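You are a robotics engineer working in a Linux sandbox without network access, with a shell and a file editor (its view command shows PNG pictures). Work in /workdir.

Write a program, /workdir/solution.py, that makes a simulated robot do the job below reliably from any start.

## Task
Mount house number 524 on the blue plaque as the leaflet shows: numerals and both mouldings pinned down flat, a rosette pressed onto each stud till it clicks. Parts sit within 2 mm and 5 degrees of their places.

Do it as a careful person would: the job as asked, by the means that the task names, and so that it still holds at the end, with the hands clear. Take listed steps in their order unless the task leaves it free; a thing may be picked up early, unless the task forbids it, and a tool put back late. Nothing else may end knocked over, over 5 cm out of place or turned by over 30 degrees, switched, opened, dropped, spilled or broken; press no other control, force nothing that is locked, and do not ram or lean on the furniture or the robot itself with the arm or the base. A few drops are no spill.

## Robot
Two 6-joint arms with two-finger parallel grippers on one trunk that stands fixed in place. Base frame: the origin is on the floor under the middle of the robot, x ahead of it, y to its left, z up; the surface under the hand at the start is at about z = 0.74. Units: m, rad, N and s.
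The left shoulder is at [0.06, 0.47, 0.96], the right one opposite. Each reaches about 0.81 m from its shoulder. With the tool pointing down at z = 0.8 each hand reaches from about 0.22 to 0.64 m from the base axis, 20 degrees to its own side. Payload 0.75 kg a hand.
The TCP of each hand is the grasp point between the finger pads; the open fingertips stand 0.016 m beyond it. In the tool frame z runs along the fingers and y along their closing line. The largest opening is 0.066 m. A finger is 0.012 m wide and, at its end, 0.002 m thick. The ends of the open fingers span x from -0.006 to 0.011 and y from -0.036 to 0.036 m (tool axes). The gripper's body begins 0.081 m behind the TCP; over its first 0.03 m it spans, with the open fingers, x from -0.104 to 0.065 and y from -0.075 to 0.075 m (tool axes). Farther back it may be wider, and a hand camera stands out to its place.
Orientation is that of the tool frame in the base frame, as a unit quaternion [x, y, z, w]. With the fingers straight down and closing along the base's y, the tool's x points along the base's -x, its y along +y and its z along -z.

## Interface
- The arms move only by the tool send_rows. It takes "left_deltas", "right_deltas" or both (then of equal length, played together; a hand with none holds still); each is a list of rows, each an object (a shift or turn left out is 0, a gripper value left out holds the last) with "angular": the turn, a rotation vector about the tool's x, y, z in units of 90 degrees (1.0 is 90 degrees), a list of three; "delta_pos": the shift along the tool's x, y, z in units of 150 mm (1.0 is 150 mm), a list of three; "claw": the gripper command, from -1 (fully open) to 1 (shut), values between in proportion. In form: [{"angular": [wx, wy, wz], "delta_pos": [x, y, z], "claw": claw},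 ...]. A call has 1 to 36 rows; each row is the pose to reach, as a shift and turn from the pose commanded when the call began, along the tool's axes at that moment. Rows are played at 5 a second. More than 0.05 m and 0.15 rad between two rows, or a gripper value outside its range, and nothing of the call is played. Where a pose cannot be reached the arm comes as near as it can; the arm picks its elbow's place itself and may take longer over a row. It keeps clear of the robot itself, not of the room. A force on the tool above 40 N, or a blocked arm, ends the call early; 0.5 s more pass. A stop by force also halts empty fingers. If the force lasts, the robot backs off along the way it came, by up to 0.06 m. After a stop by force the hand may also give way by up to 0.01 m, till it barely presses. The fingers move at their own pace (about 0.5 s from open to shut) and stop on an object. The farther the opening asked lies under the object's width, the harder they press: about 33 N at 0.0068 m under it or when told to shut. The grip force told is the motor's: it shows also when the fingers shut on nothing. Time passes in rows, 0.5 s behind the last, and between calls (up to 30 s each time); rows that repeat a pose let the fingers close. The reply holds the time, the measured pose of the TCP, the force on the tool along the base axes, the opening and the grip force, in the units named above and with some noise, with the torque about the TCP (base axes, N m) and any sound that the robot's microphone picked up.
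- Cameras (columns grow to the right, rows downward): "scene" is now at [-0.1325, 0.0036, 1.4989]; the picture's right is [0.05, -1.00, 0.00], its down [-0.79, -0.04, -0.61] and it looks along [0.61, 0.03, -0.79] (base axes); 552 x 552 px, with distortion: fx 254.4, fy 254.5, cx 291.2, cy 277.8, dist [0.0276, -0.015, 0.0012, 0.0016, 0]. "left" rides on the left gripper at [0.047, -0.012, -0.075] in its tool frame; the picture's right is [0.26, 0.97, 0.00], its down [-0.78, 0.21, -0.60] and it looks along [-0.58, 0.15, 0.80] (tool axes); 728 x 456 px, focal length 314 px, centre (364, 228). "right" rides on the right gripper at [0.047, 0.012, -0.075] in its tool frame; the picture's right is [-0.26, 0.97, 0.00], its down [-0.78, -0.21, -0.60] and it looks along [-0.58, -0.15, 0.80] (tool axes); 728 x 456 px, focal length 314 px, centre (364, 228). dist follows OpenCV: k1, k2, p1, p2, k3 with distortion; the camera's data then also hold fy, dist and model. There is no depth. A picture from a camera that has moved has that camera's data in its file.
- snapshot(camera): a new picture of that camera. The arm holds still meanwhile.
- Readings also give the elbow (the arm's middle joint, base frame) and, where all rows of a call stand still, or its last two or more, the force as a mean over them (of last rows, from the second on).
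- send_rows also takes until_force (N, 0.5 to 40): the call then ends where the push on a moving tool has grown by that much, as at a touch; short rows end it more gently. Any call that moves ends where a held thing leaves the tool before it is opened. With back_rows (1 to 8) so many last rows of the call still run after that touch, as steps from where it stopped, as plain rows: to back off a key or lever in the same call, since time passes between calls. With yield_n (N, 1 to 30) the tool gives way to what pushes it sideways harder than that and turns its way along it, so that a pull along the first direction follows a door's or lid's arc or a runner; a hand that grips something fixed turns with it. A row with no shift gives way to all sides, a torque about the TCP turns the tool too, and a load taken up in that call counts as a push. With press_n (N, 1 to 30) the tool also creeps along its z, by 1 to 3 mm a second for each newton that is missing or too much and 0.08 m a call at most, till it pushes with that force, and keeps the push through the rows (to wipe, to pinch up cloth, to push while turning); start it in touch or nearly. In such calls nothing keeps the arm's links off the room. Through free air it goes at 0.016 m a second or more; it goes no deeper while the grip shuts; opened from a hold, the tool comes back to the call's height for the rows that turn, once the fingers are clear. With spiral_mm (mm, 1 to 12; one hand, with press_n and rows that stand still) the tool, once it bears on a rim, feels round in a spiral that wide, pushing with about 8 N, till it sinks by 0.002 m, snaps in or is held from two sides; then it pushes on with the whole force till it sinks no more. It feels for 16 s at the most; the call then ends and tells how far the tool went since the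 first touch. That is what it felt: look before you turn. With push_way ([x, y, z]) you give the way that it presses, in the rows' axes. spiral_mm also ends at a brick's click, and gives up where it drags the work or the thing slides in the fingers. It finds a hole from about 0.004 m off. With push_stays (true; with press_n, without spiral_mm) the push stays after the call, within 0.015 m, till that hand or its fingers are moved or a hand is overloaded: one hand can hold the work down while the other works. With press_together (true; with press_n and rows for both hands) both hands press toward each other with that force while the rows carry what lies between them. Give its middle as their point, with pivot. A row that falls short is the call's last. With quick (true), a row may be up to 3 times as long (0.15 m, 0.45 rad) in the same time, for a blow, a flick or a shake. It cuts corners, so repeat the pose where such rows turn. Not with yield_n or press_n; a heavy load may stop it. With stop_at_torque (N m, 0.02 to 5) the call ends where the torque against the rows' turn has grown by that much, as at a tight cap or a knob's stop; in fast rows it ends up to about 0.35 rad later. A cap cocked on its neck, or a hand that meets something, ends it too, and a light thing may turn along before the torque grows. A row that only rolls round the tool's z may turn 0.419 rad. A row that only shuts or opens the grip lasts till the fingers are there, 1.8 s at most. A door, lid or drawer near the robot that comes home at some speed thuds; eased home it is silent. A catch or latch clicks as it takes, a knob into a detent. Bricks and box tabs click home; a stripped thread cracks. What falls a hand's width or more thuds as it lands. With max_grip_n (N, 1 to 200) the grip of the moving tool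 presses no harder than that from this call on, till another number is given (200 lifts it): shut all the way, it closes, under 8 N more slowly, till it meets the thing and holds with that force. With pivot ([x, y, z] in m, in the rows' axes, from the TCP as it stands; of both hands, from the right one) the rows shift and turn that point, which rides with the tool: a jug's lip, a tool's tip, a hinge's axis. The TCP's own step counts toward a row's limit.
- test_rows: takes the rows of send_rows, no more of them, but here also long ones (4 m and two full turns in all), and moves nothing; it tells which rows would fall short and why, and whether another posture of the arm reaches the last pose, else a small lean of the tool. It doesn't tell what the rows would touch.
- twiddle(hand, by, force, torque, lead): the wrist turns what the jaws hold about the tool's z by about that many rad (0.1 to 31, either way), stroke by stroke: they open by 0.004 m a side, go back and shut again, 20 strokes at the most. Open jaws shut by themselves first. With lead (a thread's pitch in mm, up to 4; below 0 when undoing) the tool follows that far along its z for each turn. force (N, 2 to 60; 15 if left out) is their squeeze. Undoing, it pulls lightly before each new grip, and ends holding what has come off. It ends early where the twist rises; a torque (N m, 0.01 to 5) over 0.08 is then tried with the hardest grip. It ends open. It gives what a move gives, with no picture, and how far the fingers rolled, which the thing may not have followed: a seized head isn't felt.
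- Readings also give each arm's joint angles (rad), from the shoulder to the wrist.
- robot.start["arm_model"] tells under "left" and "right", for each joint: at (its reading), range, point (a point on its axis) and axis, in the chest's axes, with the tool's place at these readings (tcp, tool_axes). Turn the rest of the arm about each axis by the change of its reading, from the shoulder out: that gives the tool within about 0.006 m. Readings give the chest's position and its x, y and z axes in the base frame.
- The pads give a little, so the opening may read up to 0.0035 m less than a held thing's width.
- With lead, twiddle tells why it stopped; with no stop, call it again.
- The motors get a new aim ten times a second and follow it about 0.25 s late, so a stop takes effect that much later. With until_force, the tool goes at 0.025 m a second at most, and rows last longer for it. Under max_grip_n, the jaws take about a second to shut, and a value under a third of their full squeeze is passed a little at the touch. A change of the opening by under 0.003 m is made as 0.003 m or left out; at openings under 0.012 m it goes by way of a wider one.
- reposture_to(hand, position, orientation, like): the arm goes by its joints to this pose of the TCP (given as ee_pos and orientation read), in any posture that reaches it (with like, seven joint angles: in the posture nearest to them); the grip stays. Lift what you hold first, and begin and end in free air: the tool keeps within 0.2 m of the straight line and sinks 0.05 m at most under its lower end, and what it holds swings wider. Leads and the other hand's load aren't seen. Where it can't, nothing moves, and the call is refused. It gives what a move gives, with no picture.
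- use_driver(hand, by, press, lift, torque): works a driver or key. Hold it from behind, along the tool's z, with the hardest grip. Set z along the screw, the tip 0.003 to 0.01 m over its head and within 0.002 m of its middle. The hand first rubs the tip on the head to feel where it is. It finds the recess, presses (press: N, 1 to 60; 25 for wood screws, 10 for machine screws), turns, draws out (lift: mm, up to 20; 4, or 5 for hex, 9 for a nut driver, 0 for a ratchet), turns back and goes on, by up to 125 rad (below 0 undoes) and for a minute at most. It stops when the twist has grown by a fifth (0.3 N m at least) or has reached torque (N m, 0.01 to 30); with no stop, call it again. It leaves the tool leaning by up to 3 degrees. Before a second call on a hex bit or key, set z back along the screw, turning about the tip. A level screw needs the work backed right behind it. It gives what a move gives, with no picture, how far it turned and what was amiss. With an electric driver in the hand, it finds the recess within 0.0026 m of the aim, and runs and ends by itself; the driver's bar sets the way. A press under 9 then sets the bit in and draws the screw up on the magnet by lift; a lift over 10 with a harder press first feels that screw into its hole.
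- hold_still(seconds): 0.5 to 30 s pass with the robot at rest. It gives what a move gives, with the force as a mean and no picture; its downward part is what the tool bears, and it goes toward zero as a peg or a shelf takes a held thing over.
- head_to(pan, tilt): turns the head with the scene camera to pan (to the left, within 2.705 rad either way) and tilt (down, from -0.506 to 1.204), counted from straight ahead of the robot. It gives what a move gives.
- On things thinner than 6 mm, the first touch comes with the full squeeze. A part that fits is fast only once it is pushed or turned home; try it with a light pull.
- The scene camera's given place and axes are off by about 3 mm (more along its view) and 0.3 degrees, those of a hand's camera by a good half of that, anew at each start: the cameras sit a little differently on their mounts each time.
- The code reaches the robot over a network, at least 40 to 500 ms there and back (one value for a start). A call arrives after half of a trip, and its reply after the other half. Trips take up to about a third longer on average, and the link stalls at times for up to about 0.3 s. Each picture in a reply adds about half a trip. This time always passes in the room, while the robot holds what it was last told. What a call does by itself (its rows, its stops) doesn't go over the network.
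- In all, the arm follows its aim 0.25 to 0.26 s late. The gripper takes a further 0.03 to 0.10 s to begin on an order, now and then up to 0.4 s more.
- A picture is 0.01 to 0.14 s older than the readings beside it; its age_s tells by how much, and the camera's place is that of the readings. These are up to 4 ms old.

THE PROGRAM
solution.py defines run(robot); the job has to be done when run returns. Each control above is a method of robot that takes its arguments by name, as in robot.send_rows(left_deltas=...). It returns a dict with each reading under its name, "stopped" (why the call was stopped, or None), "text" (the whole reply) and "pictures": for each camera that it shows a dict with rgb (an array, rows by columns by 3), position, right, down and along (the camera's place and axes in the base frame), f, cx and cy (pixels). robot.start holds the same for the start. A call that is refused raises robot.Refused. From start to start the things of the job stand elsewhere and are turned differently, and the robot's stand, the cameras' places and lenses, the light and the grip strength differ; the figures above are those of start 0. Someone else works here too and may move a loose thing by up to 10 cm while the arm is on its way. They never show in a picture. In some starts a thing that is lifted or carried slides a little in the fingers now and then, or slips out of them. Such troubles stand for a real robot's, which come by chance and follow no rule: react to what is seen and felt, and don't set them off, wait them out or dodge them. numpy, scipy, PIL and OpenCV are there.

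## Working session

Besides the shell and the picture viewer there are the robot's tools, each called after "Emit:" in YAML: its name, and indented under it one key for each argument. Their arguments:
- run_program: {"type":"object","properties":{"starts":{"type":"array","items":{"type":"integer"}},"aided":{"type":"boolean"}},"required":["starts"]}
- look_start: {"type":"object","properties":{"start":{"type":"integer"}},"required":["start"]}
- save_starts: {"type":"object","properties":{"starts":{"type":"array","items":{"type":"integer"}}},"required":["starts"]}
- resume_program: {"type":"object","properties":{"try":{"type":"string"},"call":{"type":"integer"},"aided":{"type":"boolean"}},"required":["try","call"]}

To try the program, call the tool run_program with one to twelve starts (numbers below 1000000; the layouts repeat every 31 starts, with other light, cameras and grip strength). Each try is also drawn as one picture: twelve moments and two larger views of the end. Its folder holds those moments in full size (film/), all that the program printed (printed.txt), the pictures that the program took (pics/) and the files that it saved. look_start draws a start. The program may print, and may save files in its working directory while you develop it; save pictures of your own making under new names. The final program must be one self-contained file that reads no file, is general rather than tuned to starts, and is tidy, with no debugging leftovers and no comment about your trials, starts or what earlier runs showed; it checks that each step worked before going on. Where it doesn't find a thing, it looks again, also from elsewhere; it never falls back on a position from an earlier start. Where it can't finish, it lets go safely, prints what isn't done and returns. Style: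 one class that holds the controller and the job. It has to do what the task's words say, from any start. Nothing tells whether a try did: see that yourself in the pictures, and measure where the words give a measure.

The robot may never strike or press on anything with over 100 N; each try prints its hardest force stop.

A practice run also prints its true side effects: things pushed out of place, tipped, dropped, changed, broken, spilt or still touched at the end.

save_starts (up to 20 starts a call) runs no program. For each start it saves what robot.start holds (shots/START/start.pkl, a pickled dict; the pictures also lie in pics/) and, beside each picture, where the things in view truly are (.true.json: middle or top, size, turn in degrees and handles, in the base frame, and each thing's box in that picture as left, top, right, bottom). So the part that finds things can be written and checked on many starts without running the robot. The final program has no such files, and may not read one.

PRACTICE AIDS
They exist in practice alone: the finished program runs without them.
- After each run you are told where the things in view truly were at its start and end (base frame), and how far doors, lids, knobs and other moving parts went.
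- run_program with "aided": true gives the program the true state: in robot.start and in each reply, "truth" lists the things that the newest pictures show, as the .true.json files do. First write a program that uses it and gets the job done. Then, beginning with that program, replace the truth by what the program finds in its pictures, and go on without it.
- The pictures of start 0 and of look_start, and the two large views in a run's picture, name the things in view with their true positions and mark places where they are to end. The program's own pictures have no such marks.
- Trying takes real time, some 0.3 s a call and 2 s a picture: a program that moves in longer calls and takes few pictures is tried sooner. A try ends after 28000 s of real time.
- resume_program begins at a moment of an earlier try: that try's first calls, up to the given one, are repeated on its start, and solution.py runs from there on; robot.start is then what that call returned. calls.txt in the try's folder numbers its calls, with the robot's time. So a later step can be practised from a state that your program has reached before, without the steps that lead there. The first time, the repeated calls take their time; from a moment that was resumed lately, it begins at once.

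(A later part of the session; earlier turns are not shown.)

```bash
        """The best matches of a shape's outline lying flat around a place: (score, pose), best first."""
        frame = pose(middle)
        rgb, free, places = self.top_view(view, inverse(view.camera) @ frame, half, step)
        level = shape.cue(rgb) * free
        radius = int(np.linalg.norm(shape.outline, axis=1).max() / step + shape.border / step + 2)
        size = [fft.next_fast_len(n + 2 * radius, True) for n in free.shape]
        spectra = [fft.rfft2(layer.astype(np.float32), size) for layer in (free, level, level ** 2)]
        best, best_yaw = np.full(free.shape, -1.0), np.zeros(free.shape)
        for yaw in yaws:
            corners = carry(flat(0, 0, 0, yaw), at_height(shape.outline, 0))[:, :2]
            body = np.zeros((2 * radius + 1,) * 2, np.uint8)
            cv2.fillPoly(body, [np.round((radius - corners / step) * 16).astype(np.int32)], 1, shift=4)
            window = cv2.distanceTransform(1 - body, cv2.DIST_L2, 3) <= shape.border / step
            kernels = [fft.rfft2(layer.astype(np.float32), size) for layer in (window, body)]
            area, total, squares, inner, product = (
                fft.irfft2(spectra[i] * kernels[k], size)[radius:radius + free.shape[0], radius:radius + free.shape[1]]
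                for i, k in ((0, 0), (1, 0), (2, 0), (0, 1), (1, 1)))
            area = np.maximum(area, 1)
            scatter = np.maximum(squares - total ** 2 / area, 0) + 0.05 ** 2 * area
            score = (product - total * inner / area) / np.sqrt(scatter * np.maximum(inner - inner ** 2 / area, 1))
            score *= np.clip(1.6 * area / window.sum(), 0, 1) * (0.85 + 0.15 * inner / body.sum())
            best_yaw[score > best] = yaw
            best = np.maximum(best, score)
        peaks = np.argwhere(best == ndimage.maximum_filter(best, 2 * int(0.012 / step) + 1))
        peaks = sorted(map(tuple, peaks), key=lambda peak: -best[peak])[:count]
        return [(best[peak], frame @ flat(*places[peak], best_yaw[peak])) for peak in peaks]

    def calibrate_mount(self, arm):
        """Finds how the camera sits on the hand from the edges of the fingers in its picture."""
        view = self.make_view(arm.hand, arm.first_picture)
        view.free[3:-3, 3:-3] = 1
        edges = BLADE_EDGES + [0, self.gap(arm) / 2, 0]
        fingers = shape(darkness, lines=np.r_[edges, edges[:, ::-1] * [1, -1, 1]], spacing=2 * MM)
        found = self.fit([(view, fingers, np.eye(4))], inverse(arm.told_mount), doubt(1.5, 0.12, arm.told_mount),
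                         (18, 12, 8, 5, 3, 2, 2))
        if found.support > 0.6:
            arm.mount = inverse(found.seen)

    # ------------------------------------------------------------------ tracking the plaque

    def plaque(self, state=None):
        x, y, yaw = (self.state if state is None else state)[20:]
        return flat(x, y, FACE, yaw)

    def reset_plaque(self, frame, shift, turn):
        self.state[20:] = frame[0, 3], frame[1, 3], heading(frame)
        self.spread[20:], self.spread[:, 20:] = 0, 0
        self.loosen_plaque(shift, turn)

    def loosen_plaque(self, shift, turn):
        self.spread[20:, 20:] += np.diag(np.array([shift, shift, turn]) ** 2)

    def expected_plaque(self, view, state):
        """The plaque's pose in the camera's frame for a state, and how it changes with the state."""
        def seen(trial):
            return inverse(self.true_tool(view.arm, view.q, trial) @ view.arm.mount) @ self.plaque(trial)

        middle, slopes = seen(state), np.zeros((6, len(state)))
        for i in np.r_[view.arm.slot, 20:23]:
            slopes[:, i] = twist(inverse(middle) @ seen(state + 1e-5 * np.eye(len(state))[i])) / 1e-5
        return middle, slopes

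    def uncovered(self, points):
        """Those of some points on the plaque that no mounted part covers."""
        pins = [carry(step.seat, pin)[:2] for step in self.steps if step.done for pin in step.part.pins]
        return points[[all(np.linalg.norm(point[:2] - pin) > 3 * MM for pin in pins) for point in points]]

    def find_rings(self, view, seen):
        """Pixels of all that looks like a brass ring on the plaque's face."""
        step = 0.4 * MM
        rgb, free, places = self.top_view(view, seen, (0.15, 0.1), step)
        radius = np.hypot(*np.mgrid[-16:17, -16:17]) * step
        ring = cv2.GaussianBlur(((radius < 4.7 * MM) - 1.1 * (radius < 2.5 * MM)).astype(np.float32), (0, 0), 1.3)
        score = np.pad(cv2.matchTemplate(rgb[..., 0], ring, cv2.TM_CCOEFF_NORMED), 16)
        peaks = (score == ndimage.maximum_filter(score, 15)) & (score > 0.7) & ndimage.minimum_filter(free, 21)
        found = []
        for row, col in np.argwhere(peaks):
            lines = score[row, col - 1:col + 2], score[row - 1:row + 2, col]
            shift = [(a - c) / min(2 * (a + c - 2 * b), -1e-9) for a, b, c in lines]
            found.append(places[row, col] + np.r_[shift, 0] * step)
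        return self.project(view, seen, np.array(found).reshape(-1, 3))

    def match_rings(self, view, holes, guess, spread):
        """Pairs the rings in a picture with the plaque's holes: the pose that this gives, and the pairs."""
        pixels, stiffness = self.find_rings(view, guess), np.linalg.inv(spread)
        best = (0.0, guess, (holes[:0], pixels[:0]))
        for first in np.ndindex(len(holes), len(pixels)):
            pairs, seen = [first], guess
            while True:
                rings, found = (list(side) for side in zip(*pairs))
                slopes = self.pixel_slopes(view, seen, holes)
                used = slopes[rings].reshape(-1, 6) / 0.5
                unsure = np.linalg.inv(used.T @ used + stiffness)
                for _ in range(3):
                    miss = (pixels[found] - self.project(view, seen, holes[rings])).ravel() / 0.5
                    seen = nudged(seen, unsure @ (used.T @ miss - stiffness @ twist(inverse(guess) @ seen)))
                moved = twist(inverse(guess) @ seen)
                score = 14 * len(pairs) - moved @ stiffness @ moved - miss @ miss
                if score > best[0]:
                    best = (score, seen, (holes[rings], pixels[found]))
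                off = pixels[None] - self.project(view, seen, holes)[:, None]
                gates = np.linalg.inv(slopes @ unsure @ slopes.transpose(0, 2, 1) + 0.8 ** 2 * np.eye(2))
                cost = np.einsum("rpi,rij,rpj->rp", off, gates, off)
                cost[rings], cost[:, found] = np.inf, np.inf
                if score < -16 or cost.min() > 12:
                    break
                pairs.append(np.unravel_index(cost.argmin(), cost.shape))
        return best[1:]

    def measure_plaque(self, view):
        """Fits the plaque, by its rings, rim, studs and mounted numerals, to a hand's picture; None if that is not sure."""
        guess, slopes = self.expected_plaque(view, self.state)
        wobble = doubt(0.5, 0.15, inverse(view.arm.mount @ guess))
        spread = slopes @ self.spread @ slopes.T + wobble
        mounted = [step for step in self.steps if step.done]
        view = self.without_load(view)
        bare = self.without(view, *[(guess @ step.seat, step.part.body) for step in mounted])
        start, marks = self.match_rings(bare, self.uncovered(RINGS), guess, spread)
        pieces = ([(bare, PLAQUE, np.eye(4))] + [(bare, STUD, pose(stud)) for stud in self.uncovered(STUDS)]
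                  + [(view, step.part.shape, step.seat) for step in mounted if step.part.shape.solid is None])
        rings = len(marks[0])
        found = self.fit(pieces, guess, spread, (4, 3, 2) if rings > 2 else (16, 11, 7, 5, 3, 2, 2), marks, start)
        found.guess, found.spread, found.wobble, found.rings = guess, spread, wobble, rings
        found.evidence = found.count + 20 * rings
        lengthwise = rings > 0 or found.sides[:2].sum() >= 6
        sure = rings >= 5 or (found.evidence >= 50 and found.support >= (0.4 if rings > 2 else 0.6) and lengthwise)
        return found if sure else None

    def learn_from(self, view, found):
        """Brings the arm's errors and the plaque's pose into line with a measurement (an iterated Kalman step)."""
        info = np.linalg.solve(np.eye(6) + found.info @ found.wobble, found.info)
        stiffness = np.linalg.inv(found.spread)
        held_back = np.linalg.pinv(found.info + 1e-3 * stiffness) @ stiffness @ twist(inverse(found.guess) @ found.seen)
        state = self.state
        for _ in range(3):
            middle, slopes = self.expected_plaque(view, state)
            gain = self.spread @ slopes.T @ np.linalg.solve(np.eye(6) + info @ slopes @ self.spread @ slopes.T, info)
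            state = self.state + gain @ (twist(inverse(middle) @ found.seen) + held_back + slopes @ (state - self.state))
        self.state = state
        self.spread = self.spread - gain @ slopes @ self.spread
        self.spread = (self.spread + self.spread.T) / 2
        self.spread[view.arm.slot, view.arm.slot] += np.diag([0.5e-3] * 6 + [0] * 4) ** 2
        self.loosen_plaque(1 * MM, 0.25 * DEG)
        view.camera = self.true_tool(view.arm, view.q) @ view.arm.mount

    def sight_plaque(self, view):
        found = self.measure_plaque(view)
        if found:
            self.learn_from(view, found)
        return found is not None

    def settle_on_plaque(self, view, frame):
        """Measures the plaque from a rough pose, trying it both ways round."""
        before, tries = (self.state.copy(), self.spread.copy()), []
        for turn in (0, np.pi):
            self.reset_plaque(frame @ flat(0, 0, 0, turn), 7 * MM, 3 * DEG)
            found = self.measure_plaque(view)
            tries.append((found.evidence if found else 0, turn, found))
        worse, (evidence, turn, found) = sorted(tries, key=lambda entry: entry[0])
        if evidence < worse[0] + 25:
            self.state, self.spread = before
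            return False
        self.reset_plaque(frame @ flat(0, 0, 0, turn), 7 * MM, 3 * DEG)
        self.learn_from(view, found)
        return True

    def survey(self):
        """Finds the trays and, roughly, the plaque with the head's camera; returns the plaque's pose."""
        for arm in self.arms.values():
            self.park(arm)
        for pan in (None, 0.0, 0.4, -0.4):
            if pan is not None:
                self.now = self.robot.head_to(pan=pan, tilt=0.9)
            view = self.look("scene")
            score, frame = self.search(view, (0.45, 0, FACE), (0.3, 0.55), PLAQUE, 5 * MM, np.arange(0, 180, 4) * DEG)[0]
            if score > 0.5:
                break
        else:
            raise RuntimeError("the plaque is not to be seen")
        for hand, tray in TRAYS.items():
            middle = (0.52, 0.75 * self.arms[hand].shoulder[1], TABLE + 0.012)
            self.trays[hand] = self.search(view, middle, (0.3, 0.3), tray, 5 * MM, np.arange(0, 180, 5) * DEG)[0][1]
        spread = doubt((10, 10, 0.1), (0.01, 0.01, 6))
        return self.fit([(view, PLAQUE, np.eye(4))], inverse(view.camera) @ frame, spread, (4, 3, 2)).frame

    def view_plaque(self, arm, rough, height, yaws=np.arange(0, 360, 45) * DEG):
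        points = carry(rough, np.vstack([RINGS, RINGS, STUDS, at_height(BOARD, 0)]))
        self.travel(arm, self.vantage(arm, points, np.ones(len(points)), height, yaws))
        view = self.look(arm.hand)
        if arm.load:
            self.check_load(view)
        return view

    def find_plaque(self, arm, rough=None):
        """Looks for the plaque where it should be, then round about, then with the head, till it is measured."""
        for attempt, height in enumerate((0.11, 0.15, 0.13, 0.09, 0.17, 0.12)):
            if attempt in (2, 4):
                rough = self.survey()
            view = self.view_plaque(arm, self.plaque() if rough is None else rough, height)
            if rough is None and self.sight_plaque(view):
                return
            middle = (self.plaque() if rough is None else rough)[:3, 3]
            score, frame = self.search(self.without_load(view), middle, (0.3, 0.3), PLAQUE, 4 * MM, np.arange(0, 180, 3) * DEG)[0]
            rough = frame if score > 0.55 else rough
            if rough is not None and self.settle_on_plaque(view, rough):
                return
        raise RuntimeError("the plaque could not be measured")

    def calibrate(self, arm, rough=None):
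        """Learns an arm's errors from several views of the plaque."""
        self.find_plaque(arm, rough)
        first = heading(self.true_tool(arm) @ FINGERS_DOWN)
        for height, turn in ((0.08, 60), (0.15, -50), (0.07, 0)):
            yaws = first + (turn + np.array([-15, 0, 15])) * DEG
            self.sight_plaque(self.view_plaque(arm, self.plaque(), height, yaws))
        arm.calibrated = True

E
cat > src/d_job.py <<'E'
    # ------------------------------------------------------------------ drawing the plaque within reach

    def clearance_map(self, extra):
        """A function that tells how far points on the table lie from the trays, the robot's base and a further spot."""
        cell, corner = 5 * MM, np.array([0.0, -0.9])
        free = np.zeros((361, 201), np.uint8)
        free[:, int(TABLE_FREE[0] / cell):int(TABLE_FREE[1] / cell)] = 1
        things = [carry(frame, at_height(TRAYS[hand].outline, 0))[:, :2] for hand, frame in self.trays.items()]
        for outline in things + [extra]:
            cv2.fillConvexPoly(free, cv2.convexHull(np.round((outline - corner) / cell).astype(np.int32)), 0)
        distance = (cv2.distanceTransform(free, cv2.DIST_L2, 3) - cv2.distanceTransform(1 - free, cv2.DIST_L2, 3)) * cell
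        return lambda points: self.sample(distance, (points[..., :2] - corner) / cell)

    @staticmethod
    def dragged(plaques, studs, shifts):
        """Where plaques end when each is drawn by a stud, about which it is free to turn."""
        places, yaws = carry(plaques, studs[:, None])[:, 0], heading(plaques)
        bearing, radius = np.arctan2(studs[:, 1], studs[:, 0]), np.linalg.norm(studs, axis=1)
        for _ in range(12):
            across = np.cos(yaws + bearing) * shifts[:, 1] - np.sin(yaws + bearing) * shifts[:, 0]
            yaws = yaws + across / 12 * radius / (radius ** 2 + DRAG_RADIUS ** 2)
        return flat(*(places + shifts).T, yaws) @ flat(*(-studs).T, 0)

    @staticmethod
    def poking(arm, point, lean=None):
        """Tool pose that faces away from the shoulder with the fingertips at a point, leaning as little as it can."""
        away = (point - arm.shoulder)[:2]
        if lean is None:
            lean = np.arcsin(np.clip((np.linalg.norm(away) - 0.565) / 0.216, 0, 0.65))
        return pointing(point, np.arctan2(away[1], away[0]), lean)

    def strokes(self, plaques, clearance):
        """All strokes that may follow some poses of the plaque: whence, arm, stud, shift, outcome and cost."""
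        arms, studs = list(self.arms.values()), self.uncovered(STUDS)
        shifts = np.vstack([at_height(circle(length), 0) for length in (0.04, 0.08, 0.12, 0.17, 0.23)])
        whence, arm, stud, shift = np.indices((len(plaques), len(arms), len(studs), len(shifts))).reshape(4, -1)
        start = carry(plaques, studs)[whence, stud]
        ends = np.array([start, start + shifts[shift]])
        reach = np.linalg.norm((ends - np.array([each.shoulder for each in arms])[arm])[..., :2], axis=2)
        able = (reach.max(0) < 0.64) & (reach.min(0) > 0.36) & (ends[..., 0].min(0) > TABLE_FREE[0] + 0.055)
        whence, arm, stud, shift = whence[able], arm[able], studs[stud[able]], shifts[shift[able]]
        cost = 1 + 3 * np.linalg.norm(shift, axis=1) + (np.maximum(reach.max(0)[able] - 0.57, 0) / 0.06) ** 2
        margin = np.minimum(clearance(carry(plaques, RIM)).min(1), 0.02)[whence]
        for share in (0.25, 0.5, 0.75, 1):
            outcome = self.dragged(plaques[whence], stud, share * shift)
            cost += (np.maximum(margin - clearance(carry(outcome, RIM)).min(1), 0) / 0.012) ** 2
        return whence, [arms[i] for i in arm], stud, shift, outcome, cost

    def placing_strain(self, step, plaques, tools):
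        """Strain of placing a part, for each pose of the plaque, each tool pose on the part and each way round."""
        seats = step.seat @ flat(0, 0, 0, step.part.turns)
        return self.strain(self.arms[step.part.hand], plaques[:, None, None] @ (seats @ tools[:, None]))

    def hardship(self, step, lying, plaques):
        """For poses of the plaque: the strain of a step, and that of the later steps of the same arm."""
        def least(later, picking):
            tools = later.part.grips
            if later.part.snaps:
                tools, picking = tools[:len(LEANS[3:])], picking.reshape(-1, len(LEANS[3:])).min(0)
            return (self.placing_strain(later, plaques, tools).min(2) + picking).min(1)

        picking = self.strain(self.arms[step.part.hand], lying @ step.part.grips)
        picking -= picking.min()
        rest = [np.minimum(least(later, np.zeros(len(later.part.grips))), 4) for later in self.steps
                if later is not step and not later.done and later.part.hand == step.part.hand]
        away = np.linalg.norm((carry(plaques, step.seat[:3, 3]) - self.arms[step.part.hand].shoulder)[:, :2], axis=1)
        return np.minimum(least(step, picking), 8 + 20 * away), sum(rest)

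    def plan_stroke(self, step, lying):
        """The first of up to two strokes that ease the coming steps most, or None if the plaque lies well enough."""
        plaques = self.plaque()[None]
        now, later = self.hardship(step, lying, plaques)
        if now[0] < 1.2 or not len(self.uncovered(STUDS)):
            return None
        clearance = self.clearance_map(carry(lying, step.part.body)[:, :2])
        best, choice, spent, firsts = (2 * now + later)[0] - 0.3, None, np.zeros(1), None
        for _ in range(2):
            whence, arms, studs, shifts, plaques, cost = self.strokes(plaques, clearance)
            if not len(cost):
                break
            firsts = [firsts[i] for i in whence] if firsts else list(zip(arms, studs, shifts))
            now, later = self.hardship(step, lying, plaques)
            spent = spent[whence] + cost
            total = spent + 2 * now + later
            if total.min() < best:
                best, choice = total.min(), firsts[total.argmin()]
            keep = np.argsort(total)[:30]
            plaques, spent, firsts = plaques[keep], spent[keep], [firsts[i] for i in keep]
        return choice

    def drag(self, arm, stud, shift):
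        """Draws the plaque over the table by a stud."""
        if not arm.calibrated:
            self.calibrate(arm)
        start = carry(self.plaque(), stud)
        lean = max(np.arccos(-self.poking(arm, point)[2, 2]) for point in (start, start + shift))

        def at(height, share=0.0):
            return self.poking(arm, carry(self.plaque(), stud) + share * shift + (0, 0, height + 5 * MM * np.sin(lean)), lean)

        self.travel(arm, at(0.035))
        if not self.sight_plaque(self.look(arm.hand)):
            self.find_plaque(arm)
            if np.linalg.norm(carry(self.plaque(), stud) - start) > 0.01:
                return
            self.travel(arm, at(0.035))
        self.move(arm, at(0.014), stride=0.004, ease=True, learn=0.5, opening=0.028)
        self.creep(arm, at(-2 * MM), learn=0)
        self.set_fingers(arm, 0)
        before = self.true_tool(arm)
        try:
            if abs(self.gap(arm) - STUD_WIDTH) > 2 * MM:
                raise RuntimeError("the stud was missed")
            count = int(np.ceil(np.linalg.norm(shift) / 0.02))
            self.move(arm, *[at(-3 * MM, share) for share in np.arange(1, count + 1) / count], stride=0.008)
            self.relax(arm)
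        finally:
            went = (carry(self.true_tool(arm), TIP) - carry(before, TIP)) * (1, 1, 0)
            self.reset_plaque(self.dragged(self.plaque()[None], stud[None], went[None])[0], 0.006, 0.08)
        self.set_fingers(arm, 0.028)
        self.find_plaque(arm)

    # ------------------------------------------------------------------ finding and taking a part

    def refine(self, view, part, frame, spread, reaches=(14, 10, 7, 5, 3, 2, 2)):
        """Fits a part that lies at about a pose; the result's spread serves as that of the next look."""
        found = self.fit([(view, part.shape, np.eye(4))], inverse(view.camera) @ frame, spread, reaches)
        found.spread = np.linalg.inv(np.linalg.inv(spread) + found.info / 6) + doubt(0.7, 0.25)
        return found

    def is_spoken_for(self, frame):
        """Whether a place is that of a mounted part or of the hanger."""
        place = carry(inverse(self.plaque()), frame[:3, 3])
        taken = [(step.seat, step.part.shape.outline) for step in self.steps if step.done] + [(pose(HANGER), circle(0.008))]
        return any(np.all(np.abs(place - seat[:3, 3])[:2] < np.abs(outline).max(0) + 8 * MM) for seat, outline in taken)

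    def spot(self, view, part, middle, half):
        """The best match of a loose part around a place in a view, or None."""
        radius = np.linalg.norm(part.shape.outline, axis=1).max()
        yaws = np.arange(0, 2 * np.pi / len(part.turns), 4 * MM / radius)
        best, best_rank = None, 0.0
        for score, frame in self.search(view, (*middle[:2], part.rest - 0.004 * (part.shape.solid is not None)),
                                        (half, half), part.shape, 2 * MM, yaws, 6):
            if score < 0.5 or frame[0, 3] > TABLE_FREE[1] + 0.07 or self.is_spoken_for(frame):
                continue
            for tilt in part.tilts:
                guess = flat(*frame[:2, 3], part.rest, heading(frame)) @ pose(turn=(0, tilt, 0))
                ray = np.r_[unit(carry(inverse(guess), view.camera[:3, 3])), 0, 0, 0] * 8 * MM
                spread = doubt((4, 4, 1), (3, 3, 4) if part.shape.solid is None else (0.5, 0.5, 2)) + np.outer(ray, ray)
                found = self.refine(view, part, guess, spread, (8, 6, 4, 3, 2, 2))
                rank = score + found.support - 0.1 * bool(tilt)
                if found.support > 0.6 and rank > best_rank:
                    best, best_rank = found, rank
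        return best

    def locate(self, arm, step):
        """Looks for a step's part: first where it was last seen and in its tray, then all over the arm's side."""
        x, y = np.meshgrid(np.arange(0.24, 0.78, 0.03), np.arange(-0.3, 0.7, 0.03) * np.sign(arm.shoulder[1]))
        places = np.c_[x.ravel(), y.ravel(), np.full(x.size, step.part.rest)]
        in_tray = np.all(np.abs(carry(inverse(self.trays[arm.hand]), places))[:, :2] < TRAYS[arm.hand].outline[2], axis=1)
        worth = 1.0 + 20 * in_tray
        if step.last_seen is not None:
            worth += 100 * np.exp(-(np.linalg.norm((places - step.last_seen)[:, :2], axis=1) / 0.07) ** 2)
        for attempt in range(14):
            self.travel(arm, self.vantage(arm, places, worth, (0.16, 0.19, 0.13)[attempt % 3]))
            view = self.look(arm.hand)
            found = self.spot(view, step.part, carry(view.camera, np.array([0, -0.03, 0.28])), 0.28)
            if found:
                return found
            worth *= 1 - 0.85 * self.clarity(self.without_fingers(view, FULL_OPEN - 0.016), view.camera[None], places)[0]
        raise RuntimeError("the part is not to be found")

    def choose_grip(self, arm, step, lying):
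        """The tool's pose on the part that is easiest both for taking and for placing it."""
        tools = step.part.grips
        cost = self.strain(arm, lying @ tools) + self.placing_strain(step, self.plaque()[None], tools)[0].min(1)
        for best in np.argsort(cost)[:np.isfinite(cost).sum()]:
            if all(self.posture(arm, raised(lying @ tools[best], height)) is not None for height in (0, 0.06)):
                return tools[best]
        raise RuntimeError("no grip reaches both the part and its place")

    def peek(self, arm, part, lying, grip):
        """A pose over a part, turned as for gripping it, from which all of it shows."""
        back, height = (grid.ravel() for grid in np.meshgrid(np.arange(0, 0.17, 0.015), (0.035, 0.06, 0.09)))
        tool = lying @ grip
        along = unit(tool[:2, 0])
        tools = flat(back * along[0], back * along[1], height, 0) @ tool
        shown = (self.clarity(self.blank_view(arm), tools @ arm.mount, carry(lying, part.body)) > 0).mean(1)
        order = np.argsort(back + 2 * height - 2 * shown + 0.02 * self.strain(arm, tools))
        return next((tools[i] for i in order if self.posture(arm, tools[i]) is not None), raised(tool, 0.035))

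    def levelled(self, frame):
        """A measured pose, set level if it is nearly so."""
        return flat(*frame[:3, 3], heading(frame)) if frame[2, 2] > np.cos(4 * DEG) else frame

    def pick(self, arm, step, found):
        """Closes in on a part, looking twice more, takes it and lifts it."""
        part = step.part
        grip = self.choose_grip(arm, step, self.levelled(found.frame))
        self.travel(arm, self.peek(arm, part, self.levelled(found.frame), grip))
        view, rough = self.look(arm.hand), found
        found = self.refine(view, part, rough.frame, rough.spread + doubt(2, 0.4))
        if found.support < 0.7 or found.sides.min() < 2:
            found = self.spot(view, part, rough.frame[:3, 3], 0.16)
            if not found or found.sides.min() < 2:
                raise RuntimeError("the part is no longer where it was")
            turns = found.frame @ flat(0, 0, 0, part.turns)
            found.frame = turns[np.abs(wrap(heading(turns) - heading(rough.frame))).argmin()]
            if np.linalg.norm(twist(inverse(rough.frame) @ found.frame) * [1, 1, 1, 0.1, 0.1, 0.1]) > 0.02:
                return found
        step.last_seen = found.frame[:3, 3]
        self.move(arm, raised(self.levelled(found.frame) @ grip, 0.034), stride=0.012)
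        self.move(arm, raised(self.levelled(found.frame) @ grip, 0.02), stride=0.003, ease=True, learn=0.5)
        found = self.refine(self.look(arm.hand), part, found.frame, found.spread)
        if found.support < 0.6:
            raise RuntimeError("the part is no longer where it was")
        lying = self.levelled(found.frame)
        self.move(arm, lying @ grip, stride=0.003, ease=True, learn=0.4, opening=part.openings[0])
        if self.true_tool(arm)[2, 3] > (lying @ grip)[2, 3] + 1.5 * MM:
            self.creep(arm, lying @ grip, learn=0)
        self.set_fingers(arm, 0)
        if abs(self.gap(arm) - part.width) > 3.5 * MM:
            raise RuntimeError("the grip missed the part")
        miss = twist(inverse(self.true_tool(arm)) @ lying @ grip) * [1, 0, 1, 0, 1, 0]
        held = nudged(np.eye(4), miss) @ inverse(grip)
        arm.load = SimpleNamespace(part=part, held=held, taken=held, origin=lying)
        self.rise(arm)
        self.check_load(self.look(arm.hand))
        return None

    def check_load(self, view):
        """Measures how the part sits in the fingers; it may have slid between the pads."""
        arm = view.arm
        load, part = arm.load, arm.load.part
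        if self.gap(arm) < part.width / 2:
            raise RuntimeError("the part has slipped out of the fingers")

        def attempt(start, millimetres, degrees):
            spread = doubt(millimetres, degrees, inverse(start) @ pose(TIP - (0, 0, 3 * MM)))
            return self.refine(view, part, self.true_tool(arm, view.q) @ start, spread)

        def good(found):
            return found.support > 0.75 and found.sides[:2].max() >= 2

        found = attempt(load.taken, *part.loose)
        if not good(found):
            starts = [pose(TIP + (x * MM, 0, z * MM), (0, turn * DEG, 0)) @ pose(-TIP) @ load.taken
                      for x, z in ((0, 0), (-6, 0), (6, 0), (0, 4), (0, -4)) for turn in (0, -7, 7, -16, 16)]
            found = max((attempt(start, np.maximum(part.loose[0], (4, 0, 3)), np.maximum(part.loose[1], (0, 6, 0)))
                         for start in starts), key=lambda each: each.support + 0.2 * good(each))
            if found.support < 0.55:
                raise RuntimeError("the part cannot be made out in the fingers")
            load.taken = arm.mount @ found.seen
        load.held = arm.mount @ found.seen

    # ------------------------------------------------------------------ setting a part in

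    def holding_at(self, arm, seat, height, offset=(0, 0), yaw=0.0):
        """The tool's pose that has its load so high above a seat on the plaque."""
        return self.plaque() @ seat @ flat(*offset, height, yaw) @ inverse(arm.load.held)

    def pin_heights(self, seat, part, frame):
        """How far the pins of a part at a pose stand above where they are when it is seated."""
        return (carry(inverse(self.plaque() @ seat) @ frame, part.pins) - part.pins)[:, 2]

    def load_height(self, arm, seat):
        return self.pin_heights(seat, arm.load.part, self.true_tool(arm) @ arm.load.held)

    def watch(self, arm):
        """Measures the load in the fingers and the plaque under it; tells whether the plaque was seen."""
        view = self.look(arm.hand)
        self.check_load(view)
        return self.sight_plaque(view)

    def lower(self, arm, seat, offset, aim, floor, force):
        """Lowers the load in short steps till the push reaches a force, the aim a floor, or it snaps; returns the aim."""
        while aim > floor and not self.snapped:
            aim -= 3.5 * MM
            self.creep(arm, self.holding_at(arm, seat, aim, offset), learn=0)
            if self.push(arm) > force:
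                break
        return aim

    def wiggle(self, arm, seat, offset, aim):
        """Turns and shifts a part that stands on its pins to and fro, so that they find their holes."""
        pins = arm.load.part.pins
        line = (pins[1] - pins[0])[:2]
        phases = np.linspace(0, 1, 25)[1:]
        self.move(arm, *[self.holding_at(arm, seat, aim, offset + 1.5 * MM * np.sin(2 * np.pi * phase) * unit(line),
                                         5 * MM / np.linalg.norm(line) * np.sin(6 * np.pi * phase)) for phase in phases])

    def engage(self, arm, seat):
        """Brings the load from just above its seat into it, feeling round for the holes if it stands on them."""
        part = arm.load.part
        for offset in FEELERS:
            self.creep(arm, self.holding_at(arm, seat, part.entry + 5 * MM, offset))
            self.watch(arm)
            self.snapped, free = False, self.push(arm)
            aim = self.lower(arm, seat, offset, part.entry + 1 * MM, -3 * MM, free + 6)
            if part.snaps:
                if self.snapped or self.load_height(arm, seat).max() < 5.2 * MM:
                    self.lower(arm, seat, offset, aim, -0.018, free + 20)
                    return
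            else:
                if self.load_height(arm, seat).mean() > 2.5 * MM:
                    self.wiggle(arm, seat, offset, aim)
                    self.lower(arm, seat, offset, aim, -3 * MM, free + 9)
                self.loosen_plaque(1.5 * MM, 0.4 * DEG)
                self.watch(arm)
                if self.load_height(arm, seat).max() < 4.5 * MM:
                    return
            self.move(arm, self.holding_at(arm, seat, part.entry + 0.016), stride=0.004, ease=True)
            self.loosen_plaque(1.5 * MM, 0.4 * DEG)
            if not self.watch(arm):
                break
        raise RuntimeError("the part did not find its place")

    def place(self, arm, step):
        """Carries the load to its place, sets it in and lets go."""
        for attempt in range(3):
            strain = self.placing_strain(step, self.plaque()[None], inverse(arm.load.held)[None])[0, 0]
            seat = step.seat @ flat(0, 0, 0, step.part.turns[strain.argmin()])
            if self.posture(arm, self.holding_at(arm, seat, 0)) is None:
                self.put_down(arm, step)
                raise RuntimeError("its place is out of reach")
            self.travel(arm, self.holding_at(arm, seat, 0.048))
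            before = self.plaque()
            if self.watch(arm) or attempt == 2:
                break
            self.find_plaque(arm)
            if np.linalg.norm((self.plaque() - before)[:2, 3]) < 4 * MM:
                self.travel(arm, self.holding_at(arm, seat, 0.048))
                break
        self.move(arm, self.holding_at(arm, seat, step.part.entry + 0.016), stride=0.004, ease=True, learn=0.5)
        self.engage(arm, seat)
        step.last_seen = carry(self.plaque(), step.seat[:3, 3])
        self.let_go(arm)

    def let_go(self, arm):
        self.relax(arm)
        opening, arm.load = arm.load.part.openings[1], None
        self.set_fingers(arm, opening)
        self.loosen_plaque(2 * MM, 0.5 * DEG)
        self.rise(arm)

    def put_down(self, arm, step):
        """Sets the load back where it was taken."""
        goal = arm.load.origin @ inverse(arm.load.held)
        self.travel(arm, raised(goal, 0.028))
        self.creep(arm, raised(goal, 0.014))
        self.creep(arm, raised(goal, 0.002), learn=0)
        step.last_seen = arm.load.origin[:3, 3]
        self.let_go(arm)

    def press(self, arm, point, force):
        """Presses on a point with the shut fingertips till something snaps or a force is reached; returns their height."""
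        self.travel(arm, self.poking(arm, point + (0, 0, 0.04)))
        self.sight_plaque(self.look(arm.hand))
        self.move(arm, self.poking(arm, point + (0, 0, 0.012)), stride=0.004, ease=True, learn=0.5, opening=0)
        self.snapped, free = False, self.push(arm)
        for depth in np.arange(0, 0.04, 0.003):
            self.creep(arm, self.poking(arm, point - (0, 0, depth)), learn=0)
            if self.snapped or self.push(arm) > min(free + force, 33):
                break
        self.relax(arm)
        height = self.tip_height(self.true_tool(arm)) - point[2]
        self.loosen_plaque(2 * MM, 0.5 * DEG)
        self.rise(arm)
        return height

    def inspect(self, arm, step):
        """Looks at a step's place: the part's pose there (None if it isn't near), and whether it is seated."""
        part, found = step.part, None
        for height in (0.07, 0.1, 0.085):
            points = carry(self.plaque() @ step.seat, part.body[::2])
            around = carry(self.plaque(), np.vstack([RINGS, RIM]))
            worth = np.r_[np.full(len(points), 3 / len(points)), np.full(len(around), 1 / len(around))]
            yaws = heading(self.true_tool(arm) @ FINGERS_DOWN) + np.array([-30, 0, 30]) * DEG * (1 + 2 * (height > 0.07))
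            self.travel(arm, self.vantage(arm, np.vstack([points, around]), worth, height, yaws))
            view = self.look(arm.hand)
            if not self.sight_plaque(self.without(view, (inverse(view.camera) @ self.plaque() @ step.seat, part.body))):
                self.find_plaque(arm)
                continue
            view.camera = self.true_tool(arm, view.q) @ arm.mount
            seat = self.plaque() @ step.seat
            found = self.refine(view, part, seat, doubt((0.7, 0.7, 3), (0.5, 0.5, 1) if part.snaps else (3, 2, 1)))
            misses = carry(inverse(seat) @ found.frame, part.pins + (0, 0, 0.01)) - part.pins - (0, 0, 0.01)
            if found.support > 0.7 and np.all(np.abs(misses) < np.array([1.8, 1.8, 2.0 if part.snaps else 3.0]) * MM):
                return found, True
            if found.support > 0.7 and height > 0.07:
                break
        return found if found and found.support > 0.7 else None, False

    # ------------------------------------------------------------------ the job

    def fetch(self, arm, step, found):
        """Finds a step's part, draws the plaque within reach if need be, and takes the part."""
        for _ in range(4):
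            found = found or self.locate(arm, step)
            step.last_seen = found.frame[:3, 3]
            for _ in range(5):
                stroke = self.plan_stroke(step, self.levelled(found.frame))
                if stroke is None:
                    break
                self.drag(*stroke)
            found = self.pick(arm, step, found)
            if arm.load:
                return
        raise RuntimeError("the part does not lie still")

    def recover(self, step):
        """After a failed check: lets go of what is not held properly and lifts the hands."""
        for arm in self.arms.values():
            if arm.parked:
                continue
            if arm.load and self.gap(arm) < arm.load.part.width / 2:
                step.last_seen, arm.load = self.true_tool(arm)[:3, 3], None
            self.relax(arm)
            if not arm.load and self.gap(arm) < FULL_OPEN - 0.005:
                self.set_fingers(arm, self.gap(arm) + 0.012)
            self.loosen_plaque(3 * MM, 1 * DEG)
            self.rise(arm)

    def mount(self, step):
        """Does one step of the leaflet and checks it, beginning anew when something fails."""
        arm, found, troubled = self.arms[step.part.hand], None, False
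        for _ in range(9):
            try:
                if troubled:
                    troubled = False
                    self.recover(step)
                if not arm.calibrated:
                    self.calibrate(arm)
                if not arm.load:
                    lying, found = found, None
                    self.fetch(arm, step, lying)
                self.place(arm, step)
                clicked = self.snapped
                if step.part.snaps and not clicked:
                    clicked = self.press(arm, carry(self.plaque(), step.seat[:3, 3]), 28) < 1.8 * MM or self.snapped
                found, seated = self.inspect(arm, step)
                if seated or (step.part.snaps and clicked and found):
                    return True
                print(f"{step.name}: not seated; trying again")
            except (RuntimeError, self.robot.Refused) as trouble:
                print(f"{step.name}: {trouble}; trying again")
                troubled = True
        return False

    def finish(self, step):
        """Lays down what is still held and takes both hands away."""
        for arm in self.arms.values():
            try:
                self.recover(step)
                if arm.load:
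                    self.put_down(arm, step)
                self.park(arm)
            except (RuntimeError, self.robot.Refused) as trouble:
                print(f"The {arm.hand} hand could not be cleared: {trouble}")

    def work(self):
        for arm in self.arms.values():
            self.calibrate_mount(arm)
        step = self.steps[0]
        try:
            self.calibrate(self.arms["left"], self.survey())
            for step in self.steps:
                step.done = self.mount(step)
                if not step.done:
                    break
                print(f"{step.name}: mounted")
        except (RuntimeError, self.robot.Refused) as trouble:
            print(f"Stopped: {trouble}")
        self.finish(step)
        missing = [step.name for step in self.steps if not step.done]
        print("Not done: " + ", ".join(missing) if missing else "House number 524 is mounted.")


def run(robot):
    Mounter(robot).work()
E
cat > src/z_dev.py <<'E'

# ---- development harness
import pickle, traceback, sys, time
np.set_printoptions(suppress=True, linewidth=220, legacy='1.25')
class Proxy:
    def __init__(s, robot):
        s.r = robot; s.start = robot.start; s.Refused = robot.Refused; s.log = [('start', {}, s.strip(robot.start), None)]; s.m = None; s.truth = robot.start.get('truth')
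    def strip(s, r):
        r = dict(r)
        if r.get('pictures'): r['pictures'] = {c: {k: v for k, v in p.items() if k != 'rgb'} for c, p in r['pictures'].items()}
        return r
    def __getattr__(s, name):
        def call(**kw):
            m = s.m
            st = m and dict(state=m.state.copy(), spread=m.spread.copy(), done=[x.done for x in m.steps], trays=dict(m.trays), step=getattr(m, 'cur', None),
                            arms={h: dict(command=a.command.copy(), play=a.play.copy(), load=a.load and {k: v for k, v in vars(a.load).items() if k != 'part'}) for h, a in m.arms.items()})
            r = getattr(s.r, name)(**kw)
            if r.get('truth'): s.truth = r['truth']
            s.log.append((name, kw, s.strip(r), st))
            ex = [l for l in r.get('text', '').split('\n') if l.startswith(('heard', 'stopped'))]
            if ex: note('!!', ex)
            return r
        return call
LOG = []; P = None
def note(*a): LOG.append(f'{len(P.log) - 1:4d} ' + ' '.join(str(x) for x in a))
def mm(T): return np.r_[twist(T)[:3] / MM, twist(T)[3:] / DEG].round(1)
def brief(f): return f and f'sup {f.support:.2f} n {f.count} sides {f.sides} {mm(f.frame)}'
class Dev(Mounter):
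    def mount(m, step):
        m.cur = m.steps.index(step); note('=====', step.name, 't', m.now['t']); return super().mount(step)
    def survey(m):
        f = super().survey(); note('survey', mm(f)[[0, 1, 5]], {h: mm(t)[[0, 1, 5]] for h, t in m.trays.items()}); return f
    def measure_plaque(m, v):
        f = super().measure_plaque(v); note('  plaque', v.arm.hand[0], f and f'rings {f.rings} sup {f.support:.2f} n {f.count} d {mm(inverse(f.guess) @ f.seen)} at {mm(f.frame)[[0, 1, 5]]}'); return f
    def spot(m, *a):
        f = super().spot(*a); note('  spot', brief(f)); return f
    def refine(m, view, part, frame, spread, *a):
        f = super().refine(view, part, frame, spread, *a)
        if sys._getframe(1).f_code.co_name in ('pick', 'inspect'): note('  refine', sys._getframe(1).f_code.co_name, brief(f), 'd', mm(inverse(frame) @ f.frame))
        m.lastfit = f; return f
    def drag(m, arm, stud, shift):
        note('drag', arm.hand, stud[:2], shift[:2].round(3), 'expect', mm(m.dragged(m.plaque()[None], stud[None], shift[None])[0])[[0, 1, 5]]); super().drag(arm, stud, shift)
    def choose_grip(m, arm, step, lying):
        g = super().choose_grip(arm, step, lying); note('grip lean', round(np.arccos(-g[2, 2]) / DEG), 'strain', m.strain(arm, lying @ g).round(2), m.placing_strain(step, m.plaque()[None], g[None]).min().round(2)); m.g = g; return g
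    def check_load(m, v):
        super().check_load(v); l = v.arm.load; note('  load', f'sup {m.lastfit.support:.2f} {m.lastfit.sides}', mm(pose(-TIP) @ l.held @ m.g @ pose(TIP)), 'gap', m.gap(v.arm))
    def creep(m, arm, goal, learn=.5):
        super().creep(arm, goal, learn); T = m.true_tool(arm)
        if arm.load and getattr(m, 'seat', None) is not None: note('    creep aim', mm(inverse(m.plaque() @ m.seat) @ goal @ arm.load.held)[:3], 'at', mm(inverse(m.plaque() @ m.seat) @ T @ arm.load.held), 'F', m.push(arm))
        else: note('    creep err', ((carry(T, TIP) - carry(goal, TIP)) / MM).round(1), 'F', m.push(arm))
    def engage(m, arm, seat):
        m.seat = seat
        try: super().engage(arm, seat)
        finally: m.seat = None
    def wiggle(m, arm, seat, *a):
        super().wiggle(arm, seat, *a); note('    wiggle at', mm(inverse(m.plaque() @ seat) @ m.true_tool(arm) @ arm.load.held), 'F', m.push(arm))
    def press(m, *a):
        h = super().press(*a); note('press', round(h / MM, 1)); return h
    def recover(m, step): note('recover'); super().recover(step)
def run(robot):
    global P, print
    P = Proxy(robot); m = globals().get('Ex', Dev)(P); P.m = m; real = print
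    def print(*a): note('>>', *a); ('mounted' in a[0] and 'House' not in a[0]) or real(*a)
    try: m.work()
    except Exception: real(traceback.format_exc()); note(traceback.format_exc())
    open('notes.txt', 'w').write('\n'.join(LOG) + '\n'); pickle.dump(P.log, open('log.pkl', 'wb'))
E
cat > mk.sh <<'E'
#!/bin/bash
# mk.sh [final | extra files]
cd /workdir; cat src/a_head.py src/b_arm.py src/c_see.py src/d_job.py > main.py
if [ "$1" = final ]; then cp main.py solution.py; else cat main.py src/z_dev.py "$@" > solution.py; fi
python3 -c "import ast;ast.parse(open('solution.py').read())"; python3 -m pyflakes main.py 2>/dev/null
E
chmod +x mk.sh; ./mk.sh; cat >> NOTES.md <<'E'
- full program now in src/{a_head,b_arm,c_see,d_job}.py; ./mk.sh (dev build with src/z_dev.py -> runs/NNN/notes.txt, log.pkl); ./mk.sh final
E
```

```text
(no output)
```

Emit:
run_program:
  starts: [10]

```text
start 10: the program ran to its end; ended at 710 s after 390 calls; force stops 0; side effects: none; picture: runs/022_start10/film.png
truly, at the start (base frame, m): blue house plaque middle [0.458, 0.094, 0.752], turned 143.0 degrees; numeral five middle [0.602, 0.338, 0.755], turned -90.0 degrees; numeral two middle [0.492, 0.374, 0.755], turned -90.0 degrees; numeral four middle [0.602, 0.494, 0.755], turned -90.0 degrees; gold moulding middle [0.55, -0.232, 0.755], turned 5.0 degrees; gold moulding middle [0.555, -0.287, 0.755], turned 5.0 degrees; gold rosette middle [0.475, -0.369, 0.75], turned 95.0 degrees; gold rosette middle [0.532, -0.364, 0.75], turned 95.0 degrees; gold rosette middle [0.59, -0.359, 0.75], turned 95.0 degrees; gold rosette middle [0.648, -0.354, 0.75], turned 95.0 degrees; trim tray middle [0.556, -0.302, 0.747], turned -85.0 degrees; orange t-shirt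 middle [0.497, -0.54, 0.775], its own corners (two of the hem, then the upper outer ends) [[0.417, -0.535, 0.742], [0.492, -0.517, 0.741], [0.514, -0.638, 0.741], [0.436, -0.467, 0.743]], the middle of its top edge [0.589, -0.592, 0.742], 17% lying open; numeral three middle [0.492, 0.458, 0.755], turned -90.0 degrees; numeral tray middle [0.547, 0.416, 0.747], turned -90.0 degrees
truly, at the end (base frame, m): blue house plaque middle [0.411, -0.083, 0.752], turned 176.0 degrees; numeral five middle [0.482, -0.076, 0.76], turned 176.0 degrees; numeral two middle [0.412, -0.071, 0.76], turned 176.0 degrees; numeral four middle [0.342, -0.067, 0.76], turned 176.0 degrees; gold moulding middle [0.55, -0.232, 0.755], turned 5.0 degrees; gold moulding middle [0.408, -0.122, 0.76], turned -4.0 degrees; gold rosette middle [0.474, -0.369, 0.75], turned 95.0 degrees; gold rosette middle [0.532, -0.364, 0.75], turned 95.0 degrees; gold rosette middle [0.59, -0.359, 0.75], turned 95.0 degrees; gold rosette middle [0.648, -0.354, 0.75], turned 95.0 degrees; orange t-shirt middle [0.497, -0.54, 0.775], its own corners (two of the hem, then the upper outer ends) [[0.417, -0.535, 0.742], [0.492, -0.517, 0.741], [0.514, -0.638, 0.741], [0.436, -0.467, 0.743]], the middle of its top edge [0.589, -0.592, 0.742], 17% lying open; numeral three middle [0.492, 0.458, 0.755], turned -90.0 degrees; numeral tray middle [0.547, 0.416, 0.747], turned -90.0 degrees; numeral seven middle [0.602, 0.417, 0.755], turned -90.0 degrees; trim tray middle [0.556, -0.302, 0.747], turned -85.0 degrees
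upper moulding: the part did not find its place; trying again
lower moulding: the part is no longer where it was; trying again
lower moulding: the part is no longer where it was; trying again
lower moulding: the part is no longer where it was; trying again
lower moulding: the part is no longer where it was; trying again
lower moulding: the part is no longer where it was; trying again
lower moulding: the part is no longer where it was; trying again
lower moulding: the part is no longer where it was; trying again
lower moulding: the part is no longer where it was; trying again
lower moulding: the part is no longer where it was; trying again
Not done: lower moulding, upper left rosette, upper right rosette, lower left rosette, lower right rosette
```

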